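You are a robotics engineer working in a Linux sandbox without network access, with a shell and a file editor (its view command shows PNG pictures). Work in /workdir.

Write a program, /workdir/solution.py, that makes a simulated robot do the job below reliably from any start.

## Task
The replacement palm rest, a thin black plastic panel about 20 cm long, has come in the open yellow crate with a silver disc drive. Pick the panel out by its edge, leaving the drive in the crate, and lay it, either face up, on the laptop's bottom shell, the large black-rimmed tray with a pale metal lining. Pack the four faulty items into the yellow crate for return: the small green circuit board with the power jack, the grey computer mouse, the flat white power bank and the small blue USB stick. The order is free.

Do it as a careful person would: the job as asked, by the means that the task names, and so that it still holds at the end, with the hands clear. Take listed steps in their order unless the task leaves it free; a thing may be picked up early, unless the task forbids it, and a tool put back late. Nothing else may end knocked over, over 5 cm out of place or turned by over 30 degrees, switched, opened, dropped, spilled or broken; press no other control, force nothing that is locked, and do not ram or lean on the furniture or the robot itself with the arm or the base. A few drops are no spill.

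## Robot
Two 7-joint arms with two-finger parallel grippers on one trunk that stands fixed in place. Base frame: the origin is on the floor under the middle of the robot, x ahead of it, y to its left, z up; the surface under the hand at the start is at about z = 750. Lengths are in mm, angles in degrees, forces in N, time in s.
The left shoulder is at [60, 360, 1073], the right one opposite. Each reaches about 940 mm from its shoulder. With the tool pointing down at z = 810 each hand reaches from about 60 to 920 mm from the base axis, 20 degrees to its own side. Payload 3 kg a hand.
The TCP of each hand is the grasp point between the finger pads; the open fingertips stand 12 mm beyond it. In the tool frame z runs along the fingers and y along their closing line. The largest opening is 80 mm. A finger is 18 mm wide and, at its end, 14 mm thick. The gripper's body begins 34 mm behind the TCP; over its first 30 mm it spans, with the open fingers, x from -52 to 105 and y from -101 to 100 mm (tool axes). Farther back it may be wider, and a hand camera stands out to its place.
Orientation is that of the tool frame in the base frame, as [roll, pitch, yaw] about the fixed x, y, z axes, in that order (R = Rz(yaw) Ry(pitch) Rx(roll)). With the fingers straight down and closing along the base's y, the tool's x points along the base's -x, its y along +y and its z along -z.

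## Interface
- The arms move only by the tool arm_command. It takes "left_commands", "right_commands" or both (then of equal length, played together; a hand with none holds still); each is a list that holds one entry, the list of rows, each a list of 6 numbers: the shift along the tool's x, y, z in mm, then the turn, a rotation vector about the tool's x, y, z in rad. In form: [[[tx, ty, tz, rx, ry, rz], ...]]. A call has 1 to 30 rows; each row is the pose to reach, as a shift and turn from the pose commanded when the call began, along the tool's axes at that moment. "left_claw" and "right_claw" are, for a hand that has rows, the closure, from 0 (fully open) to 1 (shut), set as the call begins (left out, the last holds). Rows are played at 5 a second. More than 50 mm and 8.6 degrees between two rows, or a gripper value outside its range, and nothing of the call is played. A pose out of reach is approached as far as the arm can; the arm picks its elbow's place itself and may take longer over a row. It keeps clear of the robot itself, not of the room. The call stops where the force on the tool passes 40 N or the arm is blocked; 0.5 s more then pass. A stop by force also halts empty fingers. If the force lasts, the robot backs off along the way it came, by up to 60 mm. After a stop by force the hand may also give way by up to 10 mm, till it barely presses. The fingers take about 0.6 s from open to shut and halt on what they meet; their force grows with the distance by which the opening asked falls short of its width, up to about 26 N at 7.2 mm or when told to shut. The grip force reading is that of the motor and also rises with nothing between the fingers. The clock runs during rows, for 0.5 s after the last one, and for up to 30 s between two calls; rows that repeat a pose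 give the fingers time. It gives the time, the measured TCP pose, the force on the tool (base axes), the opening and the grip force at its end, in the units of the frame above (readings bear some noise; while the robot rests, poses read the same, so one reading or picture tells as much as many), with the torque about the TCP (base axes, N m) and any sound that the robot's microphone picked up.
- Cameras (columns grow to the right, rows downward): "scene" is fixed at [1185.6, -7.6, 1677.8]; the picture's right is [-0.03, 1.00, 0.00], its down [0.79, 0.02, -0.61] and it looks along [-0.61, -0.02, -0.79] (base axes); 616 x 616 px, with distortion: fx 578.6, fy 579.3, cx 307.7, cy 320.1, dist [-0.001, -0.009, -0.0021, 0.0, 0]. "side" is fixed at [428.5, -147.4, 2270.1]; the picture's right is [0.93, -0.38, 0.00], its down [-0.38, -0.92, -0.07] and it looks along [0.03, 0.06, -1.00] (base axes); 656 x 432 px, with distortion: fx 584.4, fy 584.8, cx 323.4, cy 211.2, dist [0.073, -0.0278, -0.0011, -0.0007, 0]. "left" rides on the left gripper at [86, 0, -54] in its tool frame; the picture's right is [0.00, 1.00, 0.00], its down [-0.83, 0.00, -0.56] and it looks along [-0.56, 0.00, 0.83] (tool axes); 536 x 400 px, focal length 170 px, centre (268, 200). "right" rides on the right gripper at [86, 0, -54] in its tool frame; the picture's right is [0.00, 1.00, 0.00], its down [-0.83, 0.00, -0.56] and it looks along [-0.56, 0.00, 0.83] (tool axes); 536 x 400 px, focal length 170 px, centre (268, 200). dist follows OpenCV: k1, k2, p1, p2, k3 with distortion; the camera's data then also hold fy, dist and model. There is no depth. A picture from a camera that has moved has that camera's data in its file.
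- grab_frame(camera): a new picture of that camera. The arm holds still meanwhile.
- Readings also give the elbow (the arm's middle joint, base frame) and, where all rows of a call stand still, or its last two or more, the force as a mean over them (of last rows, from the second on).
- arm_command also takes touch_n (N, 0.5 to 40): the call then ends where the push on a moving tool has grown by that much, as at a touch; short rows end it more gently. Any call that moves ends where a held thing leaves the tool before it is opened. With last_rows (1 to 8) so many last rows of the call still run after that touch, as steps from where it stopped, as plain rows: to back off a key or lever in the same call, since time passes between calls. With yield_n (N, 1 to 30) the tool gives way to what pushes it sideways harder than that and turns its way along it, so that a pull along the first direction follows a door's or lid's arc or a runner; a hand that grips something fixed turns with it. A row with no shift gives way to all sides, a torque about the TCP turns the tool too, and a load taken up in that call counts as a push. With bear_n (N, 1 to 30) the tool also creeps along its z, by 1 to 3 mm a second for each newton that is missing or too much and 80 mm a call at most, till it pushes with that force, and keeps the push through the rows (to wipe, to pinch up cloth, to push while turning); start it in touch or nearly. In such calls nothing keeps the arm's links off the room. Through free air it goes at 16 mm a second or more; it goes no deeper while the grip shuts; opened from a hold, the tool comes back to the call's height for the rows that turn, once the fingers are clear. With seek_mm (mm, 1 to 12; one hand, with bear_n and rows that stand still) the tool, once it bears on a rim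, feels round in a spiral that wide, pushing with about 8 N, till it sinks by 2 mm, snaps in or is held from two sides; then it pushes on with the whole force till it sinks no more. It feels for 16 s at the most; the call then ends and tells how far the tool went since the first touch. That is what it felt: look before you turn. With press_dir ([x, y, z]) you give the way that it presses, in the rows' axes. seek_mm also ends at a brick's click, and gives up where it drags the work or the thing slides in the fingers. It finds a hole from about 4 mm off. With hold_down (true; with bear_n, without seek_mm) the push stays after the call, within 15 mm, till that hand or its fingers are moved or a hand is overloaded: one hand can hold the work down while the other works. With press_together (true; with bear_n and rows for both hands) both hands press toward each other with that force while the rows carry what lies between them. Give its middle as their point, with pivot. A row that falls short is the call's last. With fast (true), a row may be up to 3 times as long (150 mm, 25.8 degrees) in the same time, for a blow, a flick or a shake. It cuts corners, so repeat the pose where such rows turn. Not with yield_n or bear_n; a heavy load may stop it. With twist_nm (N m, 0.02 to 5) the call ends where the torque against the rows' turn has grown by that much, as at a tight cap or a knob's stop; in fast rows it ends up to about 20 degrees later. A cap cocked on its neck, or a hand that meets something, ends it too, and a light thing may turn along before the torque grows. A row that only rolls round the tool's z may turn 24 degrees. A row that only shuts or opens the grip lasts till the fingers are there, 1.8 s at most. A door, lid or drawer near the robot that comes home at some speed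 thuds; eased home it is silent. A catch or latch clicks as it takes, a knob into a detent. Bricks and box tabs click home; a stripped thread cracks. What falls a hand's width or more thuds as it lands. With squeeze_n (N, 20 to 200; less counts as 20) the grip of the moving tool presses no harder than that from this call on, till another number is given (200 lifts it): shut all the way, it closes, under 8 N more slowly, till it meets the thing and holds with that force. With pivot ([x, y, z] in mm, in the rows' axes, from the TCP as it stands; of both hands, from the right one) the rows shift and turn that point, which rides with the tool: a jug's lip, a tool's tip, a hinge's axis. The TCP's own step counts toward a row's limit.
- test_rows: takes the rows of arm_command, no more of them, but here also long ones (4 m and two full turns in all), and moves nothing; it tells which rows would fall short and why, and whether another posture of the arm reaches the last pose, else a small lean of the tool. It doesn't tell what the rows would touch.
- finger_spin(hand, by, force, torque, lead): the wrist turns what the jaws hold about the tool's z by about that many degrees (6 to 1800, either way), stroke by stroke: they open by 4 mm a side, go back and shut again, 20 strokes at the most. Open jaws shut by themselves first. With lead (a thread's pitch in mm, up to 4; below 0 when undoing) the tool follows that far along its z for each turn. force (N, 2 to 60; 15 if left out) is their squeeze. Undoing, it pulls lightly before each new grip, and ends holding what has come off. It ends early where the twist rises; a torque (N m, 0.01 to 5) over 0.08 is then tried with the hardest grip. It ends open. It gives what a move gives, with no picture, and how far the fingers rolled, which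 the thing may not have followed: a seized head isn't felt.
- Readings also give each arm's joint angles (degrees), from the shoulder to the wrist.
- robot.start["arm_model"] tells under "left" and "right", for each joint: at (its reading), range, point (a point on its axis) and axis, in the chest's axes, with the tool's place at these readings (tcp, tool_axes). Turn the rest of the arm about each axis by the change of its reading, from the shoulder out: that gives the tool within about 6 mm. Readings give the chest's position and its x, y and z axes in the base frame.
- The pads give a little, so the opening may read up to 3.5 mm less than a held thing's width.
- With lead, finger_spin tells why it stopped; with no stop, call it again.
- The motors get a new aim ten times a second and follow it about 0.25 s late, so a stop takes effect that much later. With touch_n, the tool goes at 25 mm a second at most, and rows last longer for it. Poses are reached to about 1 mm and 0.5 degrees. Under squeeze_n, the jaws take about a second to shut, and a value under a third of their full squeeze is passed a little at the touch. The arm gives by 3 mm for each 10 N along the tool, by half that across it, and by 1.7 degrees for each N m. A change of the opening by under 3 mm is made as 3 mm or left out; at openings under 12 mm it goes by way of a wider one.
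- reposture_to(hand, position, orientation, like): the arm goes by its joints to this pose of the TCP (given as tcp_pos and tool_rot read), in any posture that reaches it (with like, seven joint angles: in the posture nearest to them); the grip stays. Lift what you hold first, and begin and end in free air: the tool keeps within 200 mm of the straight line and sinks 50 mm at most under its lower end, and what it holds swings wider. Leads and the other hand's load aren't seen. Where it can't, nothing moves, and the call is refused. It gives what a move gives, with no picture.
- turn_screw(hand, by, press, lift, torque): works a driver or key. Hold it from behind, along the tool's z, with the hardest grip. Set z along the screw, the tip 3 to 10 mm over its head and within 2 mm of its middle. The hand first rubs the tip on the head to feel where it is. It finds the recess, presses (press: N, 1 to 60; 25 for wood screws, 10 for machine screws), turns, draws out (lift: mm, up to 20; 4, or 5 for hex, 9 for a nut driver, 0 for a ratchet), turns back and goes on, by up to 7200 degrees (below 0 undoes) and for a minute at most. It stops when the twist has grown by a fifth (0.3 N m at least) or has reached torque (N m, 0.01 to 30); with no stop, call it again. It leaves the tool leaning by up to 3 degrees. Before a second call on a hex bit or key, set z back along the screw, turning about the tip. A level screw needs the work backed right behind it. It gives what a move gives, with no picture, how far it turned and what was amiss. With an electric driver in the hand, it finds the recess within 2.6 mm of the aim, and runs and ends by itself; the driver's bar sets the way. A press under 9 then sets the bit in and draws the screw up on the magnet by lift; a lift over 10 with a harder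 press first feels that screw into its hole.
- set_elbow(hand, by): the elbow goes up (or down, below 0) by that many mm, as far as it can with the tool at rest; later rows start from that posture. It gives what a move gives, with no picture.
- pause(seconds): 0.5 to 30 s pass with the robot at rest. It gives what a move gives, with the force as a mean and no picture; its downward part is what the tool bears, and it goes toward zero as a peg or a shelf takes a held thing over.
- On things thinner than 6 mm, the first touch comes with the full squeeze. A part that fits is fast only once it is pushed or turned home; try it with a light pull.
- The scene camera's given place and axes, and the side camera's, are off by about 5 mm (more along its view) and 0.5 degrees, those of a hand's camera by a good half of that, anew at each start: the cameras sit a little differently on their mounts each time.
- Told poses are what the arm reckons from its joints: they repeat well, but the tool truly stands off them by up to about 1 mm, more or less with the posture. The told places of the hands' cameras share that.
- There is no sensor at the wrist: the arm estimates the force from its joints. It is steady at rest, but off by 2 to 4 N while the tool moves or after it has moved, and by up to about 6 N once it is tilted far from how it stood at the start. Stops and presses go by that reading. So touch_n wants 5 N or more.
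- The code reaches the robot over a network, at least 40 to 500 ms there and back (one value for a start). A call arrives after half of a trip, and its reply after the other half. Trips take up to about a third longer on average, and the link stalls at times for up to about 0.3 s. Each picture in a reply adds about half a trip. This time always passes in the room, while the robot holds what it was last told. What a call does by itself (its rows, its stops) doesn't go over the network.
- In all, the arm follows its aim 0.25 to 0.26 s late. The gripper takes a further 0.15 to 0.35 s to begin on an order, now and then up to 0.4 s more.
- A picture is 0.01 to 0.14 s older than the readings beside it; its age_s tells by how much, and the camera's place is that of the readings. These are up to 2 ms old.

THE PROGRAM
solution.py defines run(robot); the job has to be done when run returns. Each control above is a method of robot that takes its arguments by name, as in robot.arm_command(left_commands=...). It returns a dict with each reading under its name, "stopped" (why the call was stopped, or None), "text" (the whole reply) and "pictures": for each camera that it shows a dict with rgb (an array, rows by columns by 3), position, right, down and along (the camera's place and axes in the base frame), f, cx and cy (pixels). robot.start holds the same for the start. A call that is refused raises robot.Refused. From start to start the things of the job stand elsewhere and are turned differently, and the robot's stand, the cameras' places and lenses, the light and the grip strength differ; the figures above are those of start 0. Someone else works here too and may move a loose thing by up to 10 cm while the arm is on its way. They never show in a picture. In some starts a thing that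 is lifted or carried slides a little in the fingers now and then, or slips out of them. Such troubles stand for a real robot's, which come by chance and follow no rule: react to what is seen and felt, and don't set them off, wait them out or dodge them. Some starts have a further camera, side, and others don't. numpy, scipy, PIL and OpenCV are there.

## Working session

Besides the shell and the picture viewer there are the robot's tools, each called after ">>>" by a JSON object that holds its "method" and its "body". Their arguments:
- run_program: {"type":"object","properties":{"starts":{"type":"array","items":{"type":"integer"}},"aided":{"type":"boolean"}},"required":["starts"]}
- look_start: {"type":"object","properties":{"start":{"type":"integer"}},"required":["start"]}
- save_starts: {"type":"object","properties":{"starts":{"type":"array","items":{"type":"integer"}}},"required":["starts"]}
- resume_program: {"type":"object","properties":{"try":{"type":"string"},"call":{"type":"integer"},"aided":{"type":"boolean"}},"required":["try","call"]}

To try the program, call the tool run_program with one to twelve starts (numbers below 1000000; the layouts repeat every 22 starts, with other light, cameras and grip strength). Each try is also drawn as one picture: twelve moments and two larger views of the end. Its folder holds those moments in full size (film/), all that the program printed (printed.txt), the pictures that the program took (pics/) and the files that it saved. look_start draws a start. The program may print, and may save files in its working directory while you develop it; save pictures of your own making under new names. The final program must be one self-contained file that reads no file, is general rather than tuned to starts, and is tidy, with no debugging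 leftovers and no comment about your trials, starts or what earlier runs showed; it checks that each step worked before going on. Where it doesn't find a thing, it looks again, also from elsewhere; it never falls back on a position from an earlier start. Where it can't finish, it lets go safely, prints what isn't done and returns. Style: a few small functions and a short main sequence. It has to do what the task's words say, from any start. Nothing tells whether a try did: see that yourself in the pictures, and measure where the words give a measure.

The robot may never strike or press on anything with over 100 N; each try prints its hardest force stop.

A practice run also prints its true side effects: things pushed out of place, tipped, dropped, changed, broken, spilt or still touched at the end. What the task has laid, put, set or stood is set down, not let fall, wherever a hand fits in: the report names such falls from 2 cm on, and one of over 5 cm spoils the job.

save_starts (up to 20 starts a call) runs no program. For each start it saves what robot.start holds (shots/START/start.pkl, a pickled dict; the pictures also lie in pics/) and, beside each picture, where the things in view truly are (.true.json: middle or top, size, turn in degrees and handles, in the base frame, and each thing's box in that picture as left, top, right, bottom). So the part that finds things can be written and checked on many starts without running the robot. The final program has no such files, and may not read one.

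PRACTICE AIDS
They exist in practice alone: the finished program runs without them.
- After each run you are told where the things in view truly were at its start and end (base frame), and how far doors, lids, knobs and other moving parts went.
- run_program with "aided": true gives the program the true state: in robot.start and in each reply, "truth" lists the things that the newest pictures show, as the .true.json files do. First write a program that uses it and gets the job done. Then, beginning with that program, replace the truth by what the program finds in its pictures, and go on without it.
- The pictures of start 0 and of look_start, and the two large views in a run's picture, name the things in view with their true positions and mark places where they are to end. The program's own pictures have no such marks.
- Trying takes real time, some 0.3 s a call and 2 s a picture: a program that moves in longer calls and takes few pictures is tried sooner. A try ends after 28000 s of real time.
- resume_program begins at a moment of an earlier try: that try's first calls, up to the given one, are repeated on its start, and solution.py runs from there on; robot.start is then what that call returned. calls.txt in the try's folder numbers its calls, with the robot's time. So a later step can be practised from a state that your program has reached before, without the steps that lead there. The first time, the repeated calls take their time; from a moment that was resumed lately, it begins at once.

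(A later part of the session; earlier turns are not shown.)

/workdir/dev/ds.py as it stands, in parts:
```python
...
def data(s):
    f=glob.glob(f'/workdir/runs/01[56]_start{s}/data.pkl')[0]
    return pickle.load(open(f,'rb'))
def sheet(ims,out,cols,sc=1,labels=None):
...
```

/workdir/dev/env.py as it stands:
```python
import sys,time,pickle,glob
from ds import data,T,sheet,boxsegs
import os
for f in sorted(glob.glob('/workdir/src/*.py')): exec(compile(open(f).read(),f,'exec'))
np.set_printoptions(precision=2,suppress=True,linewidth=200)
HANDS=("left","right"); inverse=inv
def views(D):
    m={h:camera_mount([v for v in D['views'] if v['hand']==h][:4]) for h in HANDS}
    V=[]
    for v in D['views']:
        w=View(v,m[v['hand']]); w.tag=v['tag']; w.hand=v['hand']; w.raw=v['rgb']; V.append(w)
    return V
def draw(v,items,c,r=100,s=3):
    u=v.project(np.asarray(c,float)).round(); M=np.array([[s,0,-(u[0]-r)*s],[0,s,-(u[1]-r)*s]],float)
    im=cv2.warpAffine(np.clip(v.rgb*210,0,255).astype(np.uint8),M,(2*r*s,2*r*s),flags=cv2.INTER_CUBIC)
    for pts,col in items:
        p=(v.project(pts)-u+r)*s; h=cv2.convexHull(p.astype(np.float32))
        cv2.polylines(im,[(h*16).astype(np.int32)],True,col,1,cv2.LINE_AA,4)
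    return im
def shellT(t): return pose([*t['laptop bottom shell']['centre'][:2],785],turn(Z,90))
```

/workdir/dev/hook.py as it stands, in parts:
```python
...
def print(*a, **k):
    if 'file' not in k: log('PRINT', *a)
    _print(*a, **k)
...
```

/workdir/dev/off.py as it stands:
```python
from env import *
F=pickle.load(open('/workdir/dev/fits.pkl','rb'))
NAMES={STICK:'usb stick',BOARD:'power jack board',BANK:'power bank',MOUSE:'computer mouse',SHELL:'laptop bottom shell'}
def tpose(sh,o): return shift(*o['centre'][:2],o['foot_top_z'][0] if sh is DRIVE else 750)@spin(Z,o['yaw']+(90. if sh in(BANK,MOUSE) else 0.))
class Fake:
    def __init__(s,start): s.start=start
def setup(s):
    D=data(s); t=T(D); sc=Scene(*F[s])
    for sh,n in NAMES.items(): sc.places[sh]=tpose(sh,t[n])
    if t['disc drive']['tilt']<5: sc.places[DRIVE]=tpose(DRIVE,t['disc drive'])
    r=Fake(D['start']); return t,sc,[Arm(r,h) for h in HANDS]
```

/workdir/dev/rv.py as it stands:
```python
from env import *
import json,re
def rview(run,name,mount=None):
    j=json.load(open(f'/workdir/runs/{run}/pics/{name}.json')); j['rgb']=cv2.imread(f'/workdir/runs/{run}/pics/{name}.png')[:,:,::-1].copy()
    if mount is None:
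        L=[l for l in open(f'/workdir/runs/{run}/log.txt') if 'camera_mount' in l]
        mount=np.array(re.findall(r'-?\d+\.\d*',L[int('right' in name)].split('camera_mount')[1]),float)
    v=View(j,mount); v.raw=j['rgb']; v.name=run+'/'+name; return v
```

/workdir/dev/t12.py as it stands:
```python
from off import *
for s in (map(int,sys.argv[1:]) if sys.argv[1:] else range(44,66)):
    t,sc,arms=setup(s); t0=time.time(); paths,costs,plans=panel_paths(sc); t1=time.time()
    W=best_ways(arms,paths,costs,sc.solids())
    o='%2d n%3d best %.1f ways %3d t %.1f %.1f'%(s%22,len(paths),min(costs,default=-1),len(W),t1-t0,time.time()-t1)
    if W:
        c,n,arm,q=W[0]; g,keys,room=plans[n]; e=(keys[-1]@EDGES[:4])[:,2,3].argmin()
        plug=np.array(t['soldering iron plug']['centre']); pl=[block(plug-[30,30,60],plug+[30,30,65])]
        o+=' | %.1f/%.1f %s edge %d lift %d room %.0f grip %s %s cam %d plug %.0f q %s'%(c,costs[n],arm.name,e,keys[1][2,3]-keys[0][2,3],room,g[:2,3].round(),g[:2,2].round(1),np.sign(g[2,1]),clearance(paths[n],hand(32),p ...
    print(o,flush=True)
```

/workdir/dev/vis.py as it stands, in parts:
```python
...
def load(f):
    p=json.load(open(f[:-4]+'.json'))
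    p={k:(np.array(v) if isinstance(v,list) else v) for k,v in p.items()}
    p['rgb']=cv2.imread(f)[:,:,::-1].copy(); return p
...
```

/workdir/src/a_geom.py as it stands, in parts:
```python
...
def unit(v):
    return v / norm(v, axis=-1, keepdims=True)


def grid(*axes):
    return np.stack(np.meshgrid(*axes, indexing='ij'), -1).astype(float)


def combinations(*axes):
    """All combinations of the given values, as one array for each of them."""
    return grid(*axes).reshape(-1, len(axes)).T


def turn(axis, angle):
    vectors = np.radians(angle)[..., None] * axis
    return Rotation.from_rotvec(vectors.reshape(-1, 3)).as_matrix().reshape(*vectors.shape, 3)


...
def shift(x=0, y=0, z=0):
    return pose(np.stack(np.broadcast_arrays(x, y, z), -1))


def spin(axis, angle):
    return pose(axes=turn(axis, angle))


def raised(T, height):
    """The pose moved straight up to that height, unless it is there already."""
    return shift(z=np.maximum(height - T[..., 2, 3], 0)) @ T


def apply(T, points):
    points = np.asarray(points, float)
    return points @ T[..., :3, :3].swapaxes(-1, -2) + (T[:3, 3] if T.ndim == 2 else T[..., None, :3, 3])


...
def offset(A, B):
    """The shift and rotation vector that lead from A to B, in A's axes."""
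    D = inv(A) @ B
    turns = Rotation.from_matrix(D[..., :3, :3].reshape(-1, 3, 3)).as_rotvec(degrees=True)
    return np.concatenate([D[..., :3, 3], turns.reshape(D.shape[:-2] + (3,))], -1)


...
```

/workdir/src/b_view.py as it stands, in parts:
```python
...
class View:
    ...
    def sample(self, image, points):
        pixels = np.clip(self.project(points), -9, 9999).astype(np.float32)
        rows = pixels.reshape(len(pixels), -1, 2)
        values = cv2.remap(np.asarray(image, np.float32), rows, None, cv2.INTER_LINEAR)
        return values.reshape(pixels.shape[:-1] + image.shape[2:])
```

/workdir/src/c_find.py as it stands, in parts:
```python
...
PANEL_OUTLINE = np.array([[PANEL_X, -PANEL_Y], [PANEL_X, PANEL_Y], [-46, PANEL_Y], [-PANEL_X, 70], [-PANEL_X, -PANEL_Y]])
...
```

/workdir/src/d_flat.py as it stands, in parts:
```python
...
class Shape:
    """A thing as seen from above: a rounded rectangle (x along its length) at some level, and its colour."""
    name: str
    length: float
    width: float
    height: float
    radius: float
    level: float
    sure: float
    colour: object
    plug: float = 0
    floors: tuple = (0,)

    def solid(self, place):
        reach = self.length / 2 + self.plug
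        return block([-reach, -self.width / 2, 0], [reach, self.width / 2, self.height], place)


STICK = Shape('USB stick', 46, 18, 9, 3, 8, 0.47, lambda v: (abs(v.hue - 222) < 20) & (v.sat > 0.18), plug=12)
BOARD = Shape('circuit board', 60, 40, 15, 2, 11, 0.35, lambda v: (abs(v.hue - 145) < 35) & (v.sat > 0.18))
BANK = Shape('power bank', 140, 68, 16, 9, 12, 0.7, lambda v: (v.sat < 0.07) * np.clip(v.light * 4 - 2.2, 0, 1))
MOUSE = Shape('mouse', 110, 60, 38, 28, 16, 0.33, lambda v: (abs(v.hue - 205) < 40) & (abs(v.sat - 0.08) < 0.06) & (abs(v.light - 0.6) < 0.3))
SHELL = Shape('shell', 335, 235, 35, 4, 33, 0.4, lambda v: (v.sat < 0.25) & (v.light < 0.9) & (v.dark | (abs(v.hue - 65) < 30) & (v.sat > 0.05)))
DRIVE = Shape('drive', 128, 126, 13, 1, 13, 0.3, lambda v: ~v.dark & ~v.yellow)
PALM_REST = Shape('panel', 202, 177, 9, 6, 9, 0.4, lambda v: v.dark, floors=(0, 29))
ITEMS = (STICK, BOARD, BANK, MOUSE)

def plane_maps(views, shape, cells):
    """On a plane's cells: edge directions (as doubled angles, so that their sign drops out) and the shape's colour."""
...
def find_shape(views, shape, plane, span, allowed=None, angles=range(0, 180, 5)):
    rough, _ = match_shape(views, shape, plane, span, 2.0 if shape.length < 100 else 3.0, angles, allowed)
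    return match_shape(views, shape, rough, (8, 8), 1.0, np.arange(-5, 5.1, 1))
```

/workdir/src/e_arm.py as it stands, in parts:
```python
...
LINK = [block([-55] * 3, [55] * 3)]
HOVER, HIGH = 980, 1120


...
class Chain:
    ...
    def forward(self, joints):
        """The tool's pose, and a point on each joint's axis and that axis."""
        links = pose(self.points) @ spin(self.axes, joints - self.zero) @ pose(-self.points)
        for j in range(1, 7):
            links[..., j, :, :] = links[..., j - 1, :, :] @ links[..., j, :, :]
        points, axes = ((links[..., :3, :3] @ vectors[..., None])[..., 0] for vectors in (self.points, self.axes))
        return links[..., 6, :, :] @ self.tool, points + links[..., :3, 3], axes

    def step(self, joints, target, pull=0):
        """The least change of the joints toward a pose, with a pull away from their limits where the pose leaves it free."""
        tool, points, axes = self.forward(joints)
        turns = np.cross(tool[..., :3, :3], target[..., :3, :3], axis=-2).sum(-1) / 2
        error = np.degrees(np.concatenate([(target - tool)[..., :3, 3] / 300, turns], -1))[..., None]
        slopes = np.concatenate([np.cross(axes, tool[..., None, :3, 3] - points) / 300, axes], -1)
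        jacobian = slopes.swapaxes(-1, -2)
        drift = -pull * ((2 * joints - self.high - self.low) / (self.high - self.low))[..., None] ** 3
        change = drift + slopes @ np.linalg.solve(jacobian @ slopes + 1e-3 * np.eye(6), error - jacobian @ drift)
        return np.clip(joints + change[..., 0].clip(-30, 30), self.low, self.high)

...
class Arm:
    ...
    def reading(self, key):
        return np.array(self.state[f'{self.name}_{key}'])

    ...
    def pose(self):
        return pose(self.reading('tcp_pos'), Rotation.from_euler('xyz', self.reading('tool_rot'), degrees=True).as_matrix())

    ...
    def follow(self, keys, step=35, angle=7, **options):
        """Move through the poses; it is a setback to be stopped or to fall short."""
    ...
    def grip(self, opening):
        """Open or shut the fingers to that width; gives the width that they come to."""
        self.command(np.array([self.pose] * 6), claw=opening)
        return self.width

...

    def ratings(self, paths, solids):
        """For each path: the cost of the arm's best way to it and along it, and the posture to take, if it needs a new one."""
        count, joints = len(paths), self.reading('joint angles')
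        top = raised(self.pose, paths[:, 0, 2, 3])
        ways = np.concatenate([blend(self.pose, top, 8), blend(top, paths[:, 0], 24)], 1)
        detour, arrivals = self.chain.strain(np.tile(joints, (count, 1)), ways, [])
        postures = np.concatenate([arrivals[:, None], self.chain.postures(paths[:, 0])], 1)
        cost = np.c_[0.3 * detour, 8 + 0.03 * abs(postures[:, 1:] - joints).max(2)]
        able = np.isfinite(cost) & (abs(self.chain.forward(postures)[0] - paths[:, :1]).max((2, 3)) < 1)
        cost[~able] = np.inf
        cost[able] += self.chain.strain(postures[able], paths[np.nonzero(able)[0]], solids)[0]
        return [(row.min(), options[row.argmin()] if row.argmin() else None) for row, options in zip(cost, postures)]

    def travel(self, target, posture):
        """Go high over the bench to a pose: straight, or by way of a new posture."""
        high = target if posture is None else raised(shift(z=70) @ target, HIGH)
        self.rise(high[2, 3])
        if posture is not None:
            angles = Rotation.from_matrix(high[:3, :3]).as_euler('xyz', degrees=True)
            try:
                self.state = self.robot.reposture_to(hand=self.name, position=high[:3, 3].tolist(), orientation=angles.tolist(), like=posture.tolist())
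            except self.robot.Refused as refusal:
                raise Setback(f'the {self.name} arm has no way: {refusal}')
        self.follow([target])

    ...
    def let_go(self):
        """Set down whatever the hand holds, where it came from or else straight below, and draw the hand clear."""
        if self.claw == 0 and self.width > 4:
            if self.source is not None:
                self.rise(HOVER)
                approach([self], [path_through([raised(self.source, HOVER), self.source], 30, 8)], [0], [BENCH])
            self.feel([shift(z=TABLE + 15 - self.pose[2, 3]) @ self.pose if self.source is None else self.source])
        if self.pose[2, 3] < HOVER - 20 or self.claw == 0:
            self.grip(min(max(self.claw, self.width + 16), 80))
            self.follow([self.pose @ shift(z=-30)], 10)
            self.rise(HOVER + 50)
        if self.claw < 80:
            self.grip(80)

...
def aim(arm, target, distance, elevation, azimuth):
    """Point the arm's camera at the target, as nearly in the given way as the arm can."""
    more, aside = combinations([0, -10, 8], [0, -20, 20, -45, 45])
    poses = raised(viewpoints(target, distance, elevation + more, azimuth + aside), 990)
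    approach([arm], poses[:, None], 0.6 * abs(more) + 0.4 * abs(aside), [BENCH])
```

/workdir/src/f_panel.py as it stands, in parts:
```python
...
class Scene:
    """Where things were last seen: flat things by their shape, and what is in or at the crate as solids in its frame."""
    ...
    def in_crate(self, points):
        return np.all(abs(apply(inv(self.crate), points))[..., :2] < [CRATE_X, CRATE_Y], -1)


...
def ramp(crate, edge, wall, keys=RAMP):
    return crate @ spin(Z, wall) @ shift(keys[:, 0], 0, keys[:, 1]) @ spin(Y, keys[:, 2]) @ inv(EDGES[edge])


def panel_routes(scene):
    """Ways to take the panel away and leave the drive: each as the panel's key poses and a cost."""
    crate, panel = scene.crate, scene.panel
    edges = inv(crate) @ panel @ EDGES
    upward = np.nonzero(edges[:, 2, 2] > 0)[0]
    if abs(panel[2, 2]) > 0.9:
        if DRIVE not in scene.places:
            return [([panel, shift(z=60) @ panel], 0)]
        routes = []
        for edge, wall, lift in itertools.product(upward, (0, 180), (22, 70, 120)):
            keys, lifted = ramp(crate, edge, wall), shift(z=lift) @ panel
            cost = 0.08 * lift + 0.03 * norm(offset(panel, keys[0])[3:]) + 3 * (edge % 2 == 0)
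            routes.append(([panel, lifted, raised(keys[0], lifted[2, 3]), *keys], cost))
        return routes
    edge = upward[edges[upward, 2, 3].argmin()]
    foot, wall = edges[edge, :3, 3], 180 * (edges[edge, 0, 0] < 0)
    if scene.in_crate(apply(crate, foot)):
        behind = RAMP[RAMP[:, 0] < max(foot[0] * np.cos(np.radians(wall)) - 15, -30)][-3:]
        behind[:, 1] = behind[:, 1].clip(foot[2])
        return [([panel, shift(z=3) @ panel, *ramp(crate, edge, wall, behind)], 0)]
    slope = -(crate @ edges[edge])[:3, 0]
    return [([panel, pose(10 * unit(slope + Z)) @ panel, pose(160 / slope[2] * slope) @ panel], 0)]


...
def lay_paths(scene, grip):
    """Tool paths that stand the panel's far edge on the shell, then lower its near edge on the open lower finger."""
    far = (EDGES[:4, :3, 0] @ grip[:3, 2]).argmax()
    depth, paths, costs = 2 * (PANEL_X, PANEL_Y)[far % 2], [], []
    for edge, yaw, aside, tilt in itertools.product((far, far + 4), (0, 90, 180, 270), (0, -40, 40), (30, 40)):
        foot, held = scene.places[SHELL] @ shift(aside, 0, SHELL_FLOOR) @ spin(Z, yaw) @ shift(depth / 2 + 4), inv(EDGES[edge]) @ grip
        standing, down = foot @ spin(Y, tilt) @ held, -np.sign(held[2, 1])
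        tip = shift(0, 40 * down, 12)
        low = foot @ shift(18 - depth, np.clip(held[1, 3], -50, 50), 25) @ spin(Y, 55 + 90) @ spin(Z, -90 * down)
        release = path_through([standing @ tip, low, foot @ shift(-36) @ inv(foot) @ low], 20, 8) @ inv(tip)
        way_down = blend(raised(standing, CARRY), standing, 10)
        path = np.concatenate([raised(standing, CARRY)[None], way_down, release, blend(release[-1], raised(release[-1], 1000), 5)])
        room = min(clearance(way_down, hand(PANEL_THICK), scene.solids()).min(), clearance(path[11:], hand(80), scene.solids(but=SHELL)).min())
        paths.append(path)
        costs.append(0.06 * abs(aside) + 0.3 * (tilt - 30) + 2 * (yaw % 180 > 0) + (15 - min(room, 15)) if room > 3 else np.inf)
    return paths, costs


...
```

View /workdir/v/d.png

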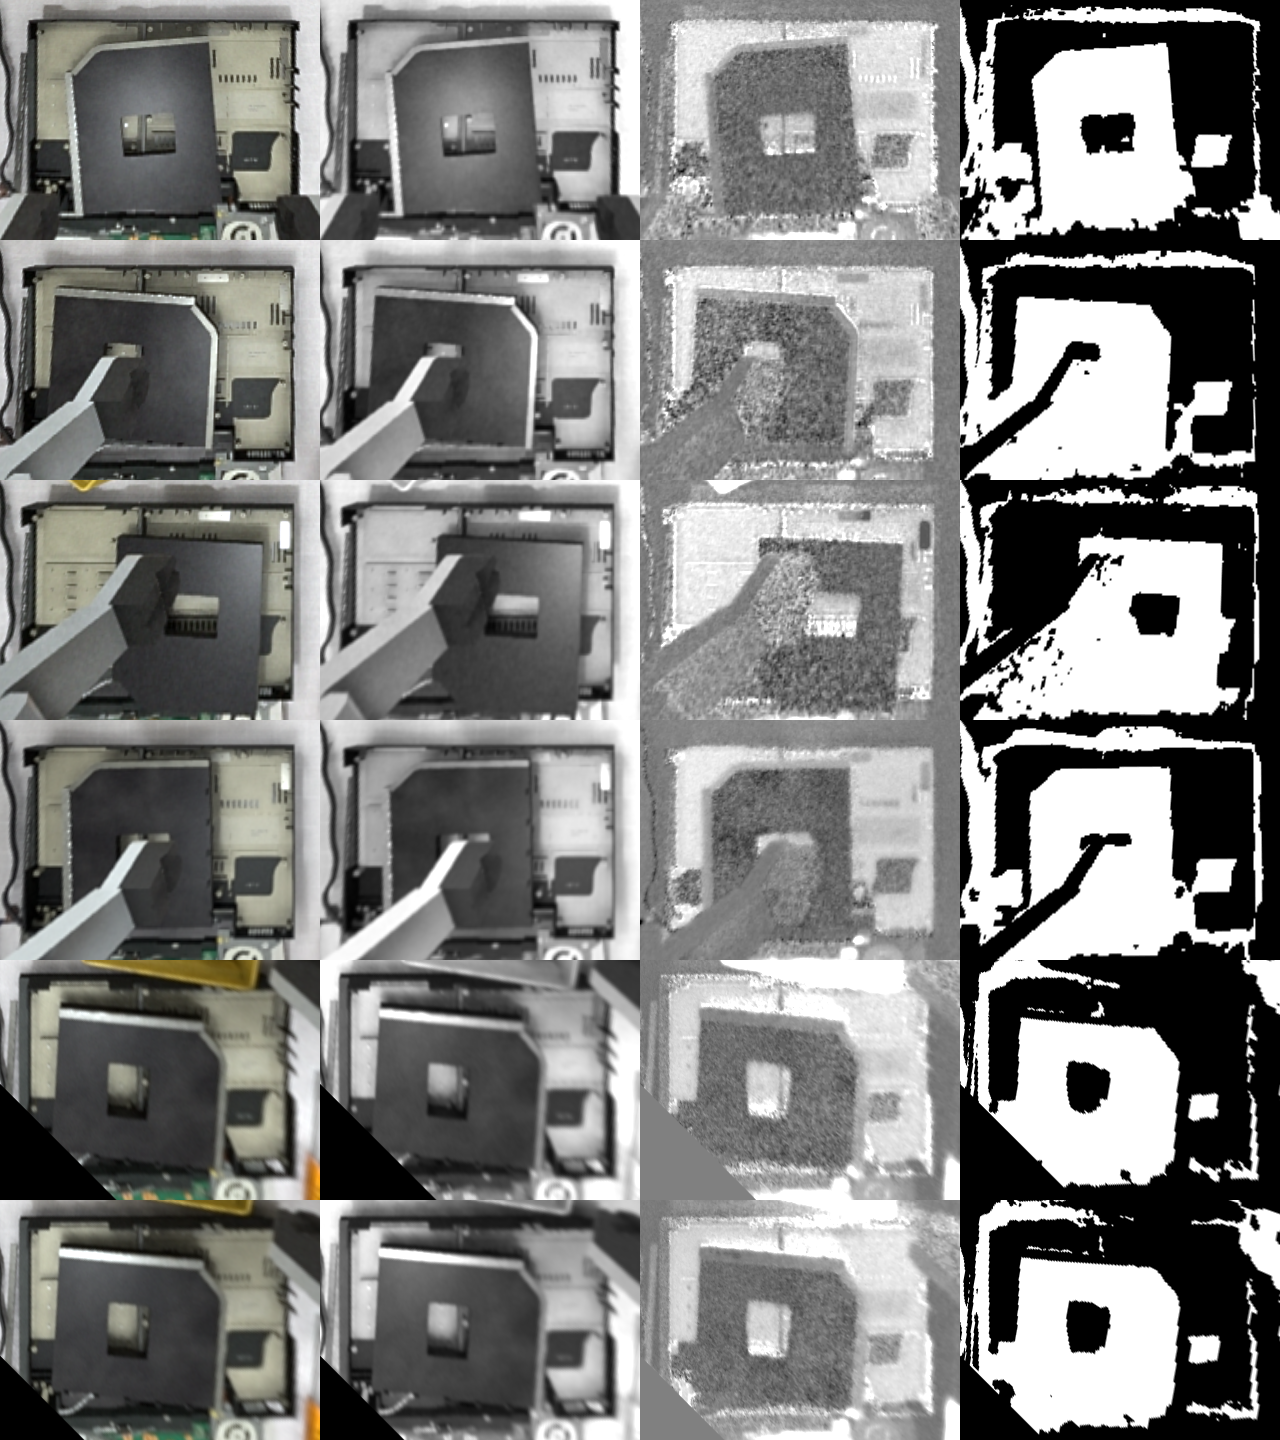

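```bash
cd /workdir; cp -r src /tmp/src_019; python3 - <<'E'
import re
def sub(f,a,b):
    s=open(f).read(); assert s.count(a)==1,(f,a,s.count(a)); open(f,'w').write(s.replace(a,b))
f='src/d_flat.py'
sub(f,"""    plug: float = 0
    floors: tuple = (0,)
""","""    plug: float = 0
""")
sub(f,"""PALM_REST = Shape('panel', 202, 177, 9, 6, 9, 0.4, lambda v: v.dark, floors=(0, 29))
""","""PALM_REST = Shape('panel', 202, 177, 9, 6, 9, 0.5, lambda v: (v.light < 0.7) & (v.sat * v.light < 0.08) & (ndimage.gaussian_filter(v.rgb @ [0, 1, -1], 1) < 0.015))
""")
open(f,'a').write('''

def find_flat_panel(views, plane, span, allowed):
    """The best place near a plane's origin, on the bench or on the shell, for a black frame with a window; and its score."""
    best, around = (None, -1), 3 * grid(*[np.arange(-50, 51)] * 2)
    cells = grid(*[np.arange(-half - 150, half + 151, 3) for half in span], [0])[:, :, 0]
    for floor in (plane, shift(z=29) @ plane):
        black = np.ascontiguousarray(plane_maps(views, PALM_REST, apply(floor, cells + PALM_REST.level * Z))[..., 2])
        places = cells[50:-50, 50:-50]
        for angle in range(0, 180, 3):
            local = abs(around @ turn(Z, angle)[:2, :2])
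            window, hole, plate, edge, margin = (np.all(local < half, 2) for half in ([21, 28], [27, 35], [96, 83], [102, 89], [114, 101]))
            within, frame, outside = (cv2.matchTemplate(black, np.float32(part / part.sum()), cv2.TM_CCORR) for part in (window, plate & ~hole, margin & ~edge))
            score = allowed(apply(floor, places)) * frame ** 3 * (1 - 0.5 * within) * (1 - 0.5 * outside)
            if score.max() > best[1]:
                best = floor @ pose(places[np.unravel_index(score.argmax(), score.shape)], turn(Z, angle)), score.max()
    return best
''')
f='src/e_arm.py'
sub(f,"HOVER, HIGH = 980, 1120\n","HOVER, HIGH, WRIST_REACH = 980, 1120, 685\n")
sub(f,'''    def step(self, joints, target, pull=0):''','''    def lift(self, joints, rise):
        """The shift that takes the hand up by that much, and as far toward the shoulder as the arm's reach then demands."""
        points, rise = self.forward(joints)[1], np.maximum(rise, 0)
        arm = points[4] - points[1]
        beyond = (norm(arm[:2]) - np.sqrt(WRIST_REACH ** 2 - (arm[2] + rise) ** 2)).clip(0)
        return pose(np.multiply.outer(rise, Z) - np.multiply.outer(beyond, unit(arm * [1, 1, 0])))

    def step(self, joints, target, pull=0):''')
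sub(f,'''        top = raised(self.pose, paths[:, 0, 2, 3])
''','''        top = self.lifted(paths[:, 0, 2, 3])
''')
sub(f,'''    def ratings(self, paths, solids):''','''    def lifted(self, height):
        return self.chain.lift(self.reading('joint angles'), height - self.pose[2, 3]) @ self.pose

    def ratings(self, paths, solids):''')
sub(f,'''        high = target if posture is None else raised(shift(z=70) @ target, HIGH)
        self.rise(high[2, 3])
''','''        high = target if posture is None else self.chain.lift(posture, max(70, HIGH - target[2, 3])) @ target
        if high[2, 3] > self.pose[2, 3] + 3:
            self.follow([self.lifted(high[2, 3])])
''')
sub(f,'''        if self.claw == 0 and self.width > 4:
''','''        if self.claw == 0 and self.grip(0) > 4:
''')
sub(f,'''        if self.pose[2, 3] < HOVER - 20 or self.claw == 0:
            self.grip(min(max(self.claw, self.width + 16), 80))
            self.follow([self.pose @ shift(z=-30)], 10)
            self.rise(HOVER + 50)
''','''        if self.pose[2, 3] < HOVER - 20 or self.claw == 0 and self.width > 4:
            self.grip(min(max(self.claw, self.width + 16), 80))
            self.follow([self.pose @ shift(z=-30)], 10)
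            self.rise(HOVER)
''')
sub(f,"combinations([0, -10, 8], [0, -20, 20, -45, 45])","combinations([0, -10, 8, -20, -28], [0, -20, 20, -45, 45])")
f='src/f_panel.py'
sub(f,'''def panel_routes(scene):''','''def way_out(keys, edge):
    """The last of the ramp's poses; over the lipped edge the panel leaves corner last, to pass the drive's eject button."""
    if edge % 4 != 1:
        return [*keys]
    corner = pose([*PANEL_OUTLINE[2], 0])
    askew = corner @ spin(Z, -14) @ inv(corner)
    return [*keys[:-1], shift(z=5) @ keys[-2] @ askew, keys[-1] @ askew]


def panel_routes(scene):''')
sub(f,"raised(keys[0], lifted[2, 3]), *keys], cost))","raised(keys[0], lifted[2, 3]), *way_out(keys, edge)], cost))")
sub(f,"*ramp(crate, edge, wall, behind)], 0)]","*way_out(ramp(crate, edge, wall, behind), edge)], 0)]")
sub(f,"shift(depth / 2 + 4)","shift(depth / 2 - 6)")
E
cd dev; cat > d.py <<'E'
from rv import *
for run,name,c in (('019_start5','074_left',(740,-42,-85)),('019_start6','106_left',(781,4,177)),('019_start0','109_left',(853,23,-92)),('019_start16','144_left',(781,-40,-89)),('019_start6','230_right',(781,4,177)),('019_start6','276_right',(781,4,177)),('019_start6','111_left',(0,0,0)),('019_start6','116_right',(0,0,0))):
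    v=rview(run,name); t=time.time(); p,s=find_flat_panel([v],shift(*(c[:2] if c[0] else (420,0)),750),(200,200),lambda p:1); print(run,name,c,p[:3,3],np.degrees(np.arctan2(p[1,0],p[0,0])).round(),round(s,2),round(time.time()-t,1))
for s in (44,45,50,54,55,60,63):
    D=data(s); V=views(D); print(s,[round(float(find_flat_panel([v],shift(600,0,750),(300,300),lambda p:p[...,0]>300)[1]),2) for v in V[:8]])
E
python3 d.py; cd ..; python3 - <<'E'
import numpy as np
# which way does the roll go: corner (-46,101) must stay lowest
c=np.array([-46,101.3]); a=np.radians(-14); R=np.array([[np.cos(a),-np.sin(a)],[np.sin(a),np.cos(a)]])
print([ (R@(np.array(p)-c)+c).round() for p in ([88.5,101.3],[-88.5,70])])
E
```

```text
019_start5 074_left (740, -42, -85) [753. -35. 779.] 9.0 0.81 0.3
019_start6 106_left (781, 4, 177) [797.  -4. 750.] 87.0 0.15 0.3
019_start0 109_left (853, 23, -92) [863.  24. 750.] 0.0 0.09 0.3
019_start16 144_left (781, -40, -89) [ 707. -156.  750.] 111.0 0.09 0.3
019_start6 230_right (781, 4, 177) [818.  -4. 750.] 84.0 0.7 0.3
019_start6 276_right (781, 4, 177) [815.  -4. 750.] 84.0 0.71 0.3
019_start6 111_left (0, 0, 0) [220. 100. 779.] 0.0 0.18 0.3
019_start6 116_right (0, 0, 0) [220. -26. 779.] 84.0 0.19 0.4
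44 [0.05, 0.11, 0.1, 0.09, 0.06, 0.03, 0.08, 0.08]
45 [0.04, 0.34, 0.12, 0.11, 0.11, 0.0, 0.5, 0.19]
50 [0.06, 0.09, 0.08, 0.08, 0.06, 0.05, 0.1, 0.08]
54 [0.15, 0.06, 0.09, 0.11, 0.1, 0.1, 0.05, 0.06]
55 [0.3, 0.05, 0.13, 0.4, 0.09, 0.01, 0.01, 0.11]
60 [0.07, 0.14, 0.12, 0.1, 0.07, 0.01, 0.03, 0.12]
63 [0.06, 0.17, 0.19, 0.23, 0.05, 0.04, 0.08, 0.09]
[array([85., 69.]), array([-95.,  81.])]
```

```bash
cd /workdir; python3 - <<'E'
def sub(f,a,b):
    s=open(f).read(); assert s.count(a)==1,(f,a,s.count(a)); open(f,'w').write(s.replace(a,b))
f='src/f_panel.py'
sub(f,"askew = corner @ spin(Z, -14) @ inv(corner)","askew = shift(6) @ corner @ spin(Z, -14) @ inv(corner)")
sub(f,"shift(z=5) @ keys[-2] @ askew","shift(z=30) @ keys[-2] @ askew")
sub(f,"+ 3 * (edge % 2 == 0)","+ (3, 6, 3, 0)[edge % 4]")
E
cd dev; python3 t12.py 44 45 46 47 48 49 50 51 52 53 54 > /tmp/a.txt & python3 t12.py 55 56 57 58 59 60 61 62 63 64 65 > /tmp/b.txt; wait; cat /tmp/a.txt /tmp/b.txt
```

```text
 0 n912 best 10.8 ways   8 t 2.0 0.4 | 24.4/14.6 right edge 1 lift 22 room 11 grip [ 45. -90.] [-0.3  0.9] cam 1 plug 26 q None
 1 n142 best 0.0 ways  16 t 0.3 0.2 | 8.7/2.9 right edge 1 lift 9 room 11 grip [ -0. -90.] [-0.3  0.9] cam 1 plug 50 q None
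 2 n1258 best 2.6 ways  91 t 2.4 1.5 | 17.1/8.7 left edge 3 lift 22 room 14 grip [30. 90.] [-0.5 -0.9] cam -1 plug 50 q None
 3 n1919 best 4.3 ways  23 t 2.8 6.6 | 26.1/17.4 right edge 0 lift 22 room 5 grip [-78.  60.] [ 1. -0.] cam -1 plug 50 q None
 4 n1174 best 8.8 ways  15 t 2.4 10.5 | 39.7/19.5 left edge 0 lift 22 room 4 grip [-78.  60.] [1.  0.2] cam 1 plug 50 q [ 74. -15.  20. 149. -77.  96.  46.]
 5 n1838 best 7.2 ways  23 t 2.5 1.5 | 21.1/12.6 left edge 2 lift 22 room 9 grip [78. 75.] [-1.  0.] cam -1 plug 50 q None
 6 n1077 best 9.9 ways   9 t 2.1 0.2 | 17.4/11.3 right edge 1 lift 22 room 11 grip [ 30. -90.] [-0.2  1. ] cam 1 plug 50 q None
 7 n1836 best 7.5 ways  44 t 2.2 1.5 | 18.4/11.6 right edge 2 lift 22 room 8 grip [78. 75.] [-1.  0.] cam 1 plug 50 q None
 8 n1963 best 4.0 ways  29 t 2.7 1.1 | 17.8/6.9 left edge 3 lift 22 room 12 grip [15. 90.] [-0.3 -0.9] cam -1 plug 50 q None
 9 n1689 best 8.0 ways   9 t 2.8 6.9 | 25.9/16.8 left edge 2 lift 22 room 7 grip [78. 45.] [-0.9 -0.5] cam -1 plug 50 q None
10 n390 best 0.0 ways  29 t 0.3 0.2 | 1.2/0.0 left edge 2 lift 9 room 25 grip [78.  0.] [-1.  0.] cam -1 plug 50 q None
11 n254 best 0.0 ways  37 t 0.3 0.2 | 1.9/0.0 right edge 3 lift 3 room 31 grip [ 0. 90.] [-0. -1.] cam -1 plug 50 q None
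12 n294 best 0.0 ways  42 t 0.3 0.2 | 1.5/0.0 right edge 3 lift 3 room 42 grip [ 0. 90.] [-0. -1.] cam -1 plug 50 q None
13 n1493 best 10.4 ways   9 t 2.1 0.2 | 17.6/13.3 right edge 1 lift 22 room 11 grip [ 30. -90.] [-0.3  0.9] cam 1 plug 43 q None
14 n746 best 2.8 ways  21 t 1.9 1.4 | 17.7/8.8 left edge 3 lift 22 room 15 grip [30. 90.] [-0.5 -0.9] cam -1 plug 50 q None
15 n284 best 0.9 ways  32 t 0.3 0.2 | 2.5/0.9 left edge 2 lift 9 room 9 grip [78.  0.] [-1.  0.] cam -1 plug 50 q None
16 n178 best 0.0 ways  30 t 0.2 0.2 | 1.4/0.0 left edge 2 lift 9 room 10 grip [78.  0.] [-1.  0.] cam -1 plug 50 q None
17 n1196 best 15.8 ways  13 t 2.1 3.3 | 32.6/25.6 right edge 2 lift 70 room 7 grip [ 78. -90.] [-0.8  0.6] cam 1 plug 50 q None
18 n602 best 17.8 ways   8 t 1.8 5.5 | 44.1/25.4 right edge 1 lift 22 room 4 grip [-75. -90.] [-0.3  0.9] cam 1 plug 50 q None
19 n300 best 0.0 ways  27 t 0.3 0.2 | 1.5/0.0 right edge 2 lift 9 room 18 grip [78.  0.] [-1.  0.] cam 1 plug 50 q None
20 n1616 best 8.0 ways   5 t 2.4 6.7 | 23.8/16.7 left edge 2 lift 22 room 7 grip [78. 75.] [-0.9 -0.3] cam -1 plug 50 q None
21 n1667 best 1.8 ways  33 t 2.7 0.3 | 9.2/3.3 right edge 3 lift 22 room 22 grip [ 0. 90.] [ 0.2 -1. ] cam -1 plug 50 q None
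```

```bash
cd /workdir/dev; cat > d.py <<'E'
from off import *
for s in range(44,66):
    D=data(s); t=T(D); V=views(D); sc=Scene(*F[s]); S=[v for v in V if v.tag in set(x.tag for x in V)][:]
    if s==44: print([(v.hand,v.tag) for v in V])
    Vs=[v for v in V if not str(v.tag).startswith('start')][:6]
    p,score=find_shape(V[1:4]+V[5:8],DRIVE,sc.crate,(260,300),lambda p:~sc.in_crate(p),angles=range(0,90,5))
    print(s%22,p[:2,3].round(),round(float(score),2),t['disc drive']['centre'],t['disc drive']['tilt'],flush=True)
E
python3 d.py
```

```text
[('right', 'over'), ('right', 'c1'), ('right', 'c2'), ('right', 'c3'), ('right', 'shell'), ('right', 'computer mouse'), ('left', 'over'), ('left', 'c1'), ('left', 'c2'), ('left', 'c3'), ('left', 'usb stick'), ('left', 'power jack board'), ('left', 'power bank')]
0 [ 793. -107.] 0.43 [456.0, -58.0, 890.0] 0
1 [327. 156.] 0.65 [328.0, 157.0, 756.0] 0
2 [ 679. -100.] 0.36 [356.0, -58.0, 890.0] 0
3 [794. 131.] 0.42 [456.0, 42.0, 890.0] 0
4 [ 694. -118.] 0.37 [356.0, -58.0, 890.0] 0
5 [ 692. -108.] 0.44 [356.0, -58.0, 890.0] 0
6 [741. -58.] 0.45 [406.0, -8.0, 890.0] 0
7 [ 284. -322.] 0.32 [306.0, -58.0, 890.0] 0
8 [ 691. -107.] 0.46 [356.0, -58.0, 890.0] 0
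9 [ 431. -325.] 0.34 [456.0, -58.0, 890.0] 0
10 [397. -80.] 0.72 [398.0, -80.0, 756.0] 0
11 [626. -66.] 0.37 [317.0, -80.0, 808.0] 48
12 [725. -67.] 0.33 [414.0, -53.0, 816.0] 62
13 [ 691. -117.] 0.4 [356.0, -58.0, 890.0] 0
14 [808. -56.] 0.56 [406.0, -8.0, 890.0] 0
15 [ 694. -154.] 0.37 [309.0, -109.0, 809.0] 62
16 [ 740. -116.] 0.46 [359.0, -56.0, 804.0] 52
17 [ 689. -157.] 0.45 [356.0, -108.0, 890.0] 0
18 [ 730. -115.] 0.44 [406.0, -58.0, 890.0] 0
19 [839. -56.] 0.47 [477.0, -29.0, 811.0] 67
20 [ 388. -311.] 0.29 [406.0, -58.0, 890.0] 0
21 [699. -19.] 0.37 [356.0, -108.0, 890.0] 0
```

```bash
cd /workdir/dev; cat > d.py <<'E'
from rv import *
def st(v,c,r=12):
    P=grid(np.arange(-r,r+1,2.),np.arange(-r,r+1,2.),[0])[:,:,0]+c
    return [np.percentile(v.sample(x,P),[10,50,90]).round(2).tolist() for x in (v.hue,v.sat,v.light)]
for run,n,c in (('019_start0','451_right',(527,-13,830)),('019_start5','230_right',(398,-108,825)),('019_start6','276_right',(459,20,826)),('019_start16','346_right',(490,8,815))): print('mouse',st(rview(run,n),c))
for run,n,c in (('019_start0','413_left',(529,-8,798)),('019_start5','210_right',(403,-107,790)),('019_start6','255_left',(458,21,792)),('019_start16','326_right',(497,8,780))): print('bank',st(rview(run,n),c))
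# shell with the panel on it
for run,name,c in (('019_start5','074_left',(731,-17)),('019_start6','106_left',(781,33)),('019_start0','109_left',(831,-17)),('019_start16','144_left',(781,-17))):
    p,s=find_shape([rview(run,name)],SHELL,shift(*c,750),(150,150)); print('shell',c,p[:2,3].round(),round(s,2))
# close views before the grip
for run,name,sh,c in (('019_start0','275_left',STICK,(553.7,191.5,16)),('019_start0','294_right',STICK,(542.7,169.7,168)),('019_start0','325_left',BOARD,(391,187,86)),):
    pass
E
python3 d.py; cd ..; for s in 0 5 6 16; do python3 - <<E
import json,glob
print([f.split('/')[-1][:-5]+':%d'%json.load(open(f))['position'][2] for f in sorted(glob.glob('runs/019_start$s/pics/*t.json')) if json.load(open(f))['position'][2]<930])
E
done; head -c 600 runs/019_start5/calls.txt
```

```text
mouse [[169.81, 190.45, 200.75], [0.02, 0.03, 0.05], [0.52, 0.57, 0.69]]
mouse [[103.76, 176.23, 208.26], [0.02, 0.03, 0.04], [0.46, 0.52, 0.64]]
mouse [[183.65, 195.47, 203.49], [0.03, 0.04, 0.05], [0.65, 0.66, 0.72]]
mouse [[153.32, 186.99, 202.66], [0.02, 0.03, 0.04], [0.45, 0.47, 0.53]]
bank [[81.19, 88.62, 98.76], [0.02, 0.03, 0.03], [1.11, 1.12, 1.13]]
bank [[60.67, 68.47, 79.06], [0.04, 0.05, 0.05], [0.81, 0.82, 0.83]]
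bank [[79.36, 88.17, 100.36], [0.02, 0.03, 0.03], [1.07, 1.12, 1.13]]
bank [[62.9, 68.51, 74.87], [0.03, 0.04, 0.05], [0.74, 0.79, 0.8]]
shell (731, -17) [734. -16.] 0.53
shell (781, 33) [784.  33.] 0.45
shell (831, -17) [825. -17.] 0.27
shell (781, -17) [778. -15.] 0.44
['325_left:865', '340_left:890', '362_right:849', '382_left:832', '399_left:832', '421_right:894', '437_right:894']
['132_left:880', '170_right:871', '196_right:848', '215_right:894']
['156_right:882', '194_left:841', '217_right:888', '238_left:888', '263_right:854']
['251_left:882', '264_left:881', '288_right:870', '314_right:848', '332_right:894']
1 1.4 s arm_command
2 4.6 s arm_command
3 5.7 s arm_command
4 7.5 s arm_command
5 7.8 s grab_frame
6 10.5 s arm_command
7 10.8 s grab_frame
8 12.3 s arm_command
9 14.6 s arm_command
10 14.9 s grab_frame
11 17.2 s arm_command
12 21.4 s arm_command
13 24.8 s arm_command
14 25.1 s grab_frame
15 27.9 s arm_command
16 28.2 s grab_frame
17 30.4 s arm_command
18 32.9 s arm_command
19 33.2 s grab_frame
20 41.5 s arm_command
21 41.9 s grab_frame
22 43.2 s arm_command
23 45.8 s arm_command
24 46.1 s grab_frame
25 48.9 s arm_command
26 49.2 s grab_frame
27 51.3 s arm_command
28 54.9 s arm_command
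29 60.0
```

```bash
cd /workdir/dev; cat > d.py <<'E'
from rv import *
L=[('019_start0','275_left',STICK,(553.7,191.5,16)),('019_start0','325_left',BOARD,(391,187,86)),('019_start0','382_left',BANK,(552.9,330.2,17)),('019_start0','421_right',MOUSE,(455.6,-447.1,66)),('019_start0','437_right',MOUSE,(437.6,-516.1,98)),
('019_start5','132_left',STICK,(387.2,268.8,167)),('019_start5','170_right',BOARD,(296.6,130.4,120)),('019_start5','196_right',BANK,(376.4,356.6,22)),('019_start5','215_right',MOUSE,(489.7,-401.3,48)),
('019_start6','156_right',STICK,(532.9,166.3,111)),('019_start6','194_left',STICK,(584,136,109)),('019_start6','217_right',BOARD,(388.8,184.8,9)),('019_start6','238_left',BANK,(543,528,99)),('019_start6','263_right',MOUSE,(406.9,-365.4,107)),
('019_start16','251_left',STICK,(458,380,26)),('019_start16','264_left',STICK,(471.9,310.6,38)),('019_start16','288_right',BOARD,(339.8,133,98)),('019_start16','314_right',BANK,(358.5,325.3,77)),('019_start16','332_right',MOUSE,(543,-450,164)),('019_start0','340_left',BOARD,(391,187,86))]
ims=[]
for run,name,sh,c in L:
    v=rview(run,name); P=shift(c[0],c[1],750)@spin(Z,float(c[2])); p,s=find_shape([v],sh,P,(15,15),angles=range(-10,11,5)); print(run,name,sh.name,offset(P,p)[[0,1,5]],round(s,2),v.eye[2].round()); ims.append(v.raw)
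sheet(ims,'d',5,0.52)
E
python3 d.py
```

```text
019_start0 275_left USB stick [15.97  1.65 -5.  ] 0.45 1054.0
019_start0 325_left circuit board [-23.27 -20.49 -15.  ] 0.0 858.0
019_start0 382_left power bank [-8.  1.  0.] 0.73 829.0
019_start0 421_right mouse [-1. -1. -2.] 0.75 894.0
019_start0 437_right mouse [ 0. -0.  0.] 0.44 893.0
019_start5 132_left USB stick [-1.  1.  0.] 0.81 889.0
019_start5 170_right circuit board [ 2.  0. -1.] 0.79 868.0
019_start5 196_right power bank [ 2.  1. -0.] 0.71 847.0
019_start5 215_right mouse [10.  1.  3.] 0.6 892.0
019_start6 156_right USB stick [-22. -18.   5.] 0.0 882.0
019_start6 194_left USB stick [1. 2. 0.] 0.85 845.0
019_start6 217_right circuit board [-1.  1.  1.] 0.92 888.0
019_start6 238_left power bank [-6.  2.  0.] 0.49 892.0
019_start6 263_right mouse [ 4.   -0.09 -2.  ] 0.14 854.0
019_start16 251_left USB stick [-23.27 -20.49 -15.  ] 0.0 884.0
019_start16 264_left USB stick [-1. -0. -0.] 0.8 883.0
019_start16 288_right circuit board [1. 0. 1.] 0.87 868.0
019_start16 314_right power bank [ 3. -2.  1.] 0.81 847.0
019_start16 332_right mouse [-1.  1. -1.] 0.51 892.0
019_start0 340_left circuit board [ 0.  1. -0.] 0.82 882.0
```

View /workdir/v/d.png

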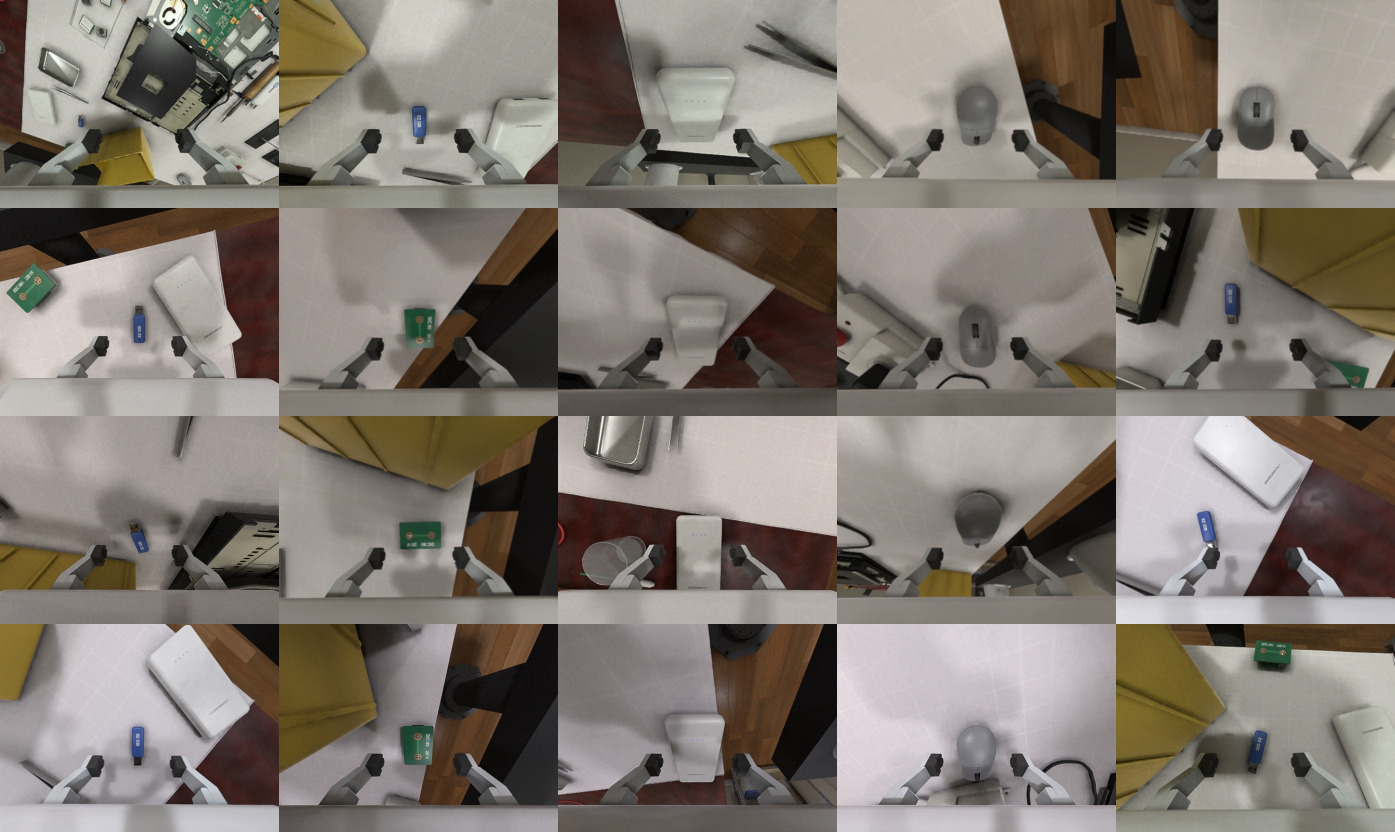

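```bash
cd /workdir; ls runs | head -60 | tr '\n' ' '; for d in runs/0{0,1}*_start{1,10,15,16,19}; do [ -d $d ] && { echo "== $d"; grep -h -i "drive" $d/printed.txt | tail -2 | cut -c1-260; }; done 2>/dev/null
```

```text
003_start15 004_start1 005_start3 006_start1 007_start3 008_start10 008_start15 009_start1 009_start3 010_start3 011_start3 012_start10 012_start21 013_start21 014_start12 014_start16 015_start44 015_start45 015_start46 015_start47 015_start48 015_start49 015_start50 015_start51 015_start52 015_start53 015_start54 016_start55 016_start56 016_start57 016_start58 016_start59 016_start60 016_start61 016_start62 016_start63 016_start64 016_start65 017_start2 018_start1 018_start11 018_start8 019_start0 019_start16 019_start5 019_start6 == runs/004_start1
== runs/006_start1
== runs/009_start1
== runs/008_start10
dropped [('palm rest', [471.0, -40.0, 839.0], -164.0, 82, [750.0, 928.0]), ('disc drive', [398.0, -80.0, 756.0], -162.0, 0, [750.0, 763.0]), ('parts bin', [553.0, 53.0, 812.0], 180.0, 0, [750.0, 875.0]), ('usb stick', [503.0, 220.0, 754.0], 63.0, 0, [750.0, 75
probe [('palm rest', [471.0, -40.0, 839.0], -164.0, 82, [750.0, 927.0]), ('disc drive', [398.0, -80.0, 756.0], -162.0, 0, [750.0, 763.0]), ('parts bin', [554.0, 53.0, 812.0], 180.0, 0, [750.0, 875.0]), ('usb stick', [503.0, 220.0, 754.0], 63.0, 0, [750.0, 759.
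== runs/003_start15
== runs/008_start15
a [('palm rest', [332.0, -98.0, 832.0], 179.0, 63, [750.0, 914.0]), ('disc drive', [309.0, -109.0, 809.0], 179.0, 62, [750.0, 869.0]), ('parts bin', [435.0, -191.0, 812.0], 179.0, 0, [750.0, 875.0]), ('usb stick', [478.0, 86.0, 754.0], -5.0, 0, [750.0, 759.0])
dropped [('palm rest', [332.0, -98.0, 832.0], 179.0, 63, [750.0, 914.0]), ('disc drive', [309.0, -109.0, 809.0], 179.0, 62, [750.0, 869.0]), ('parts bin', [435.0, -191.0, 812.0], 179.0, 0, [750.0, 875.0]), ('usb stick', [421.0, -191.0, 758.0], -1.0, 0, [754.0,
== runs/018_start1
== runs/012_start10
== runs/014_start16
== runs/019_start16
```

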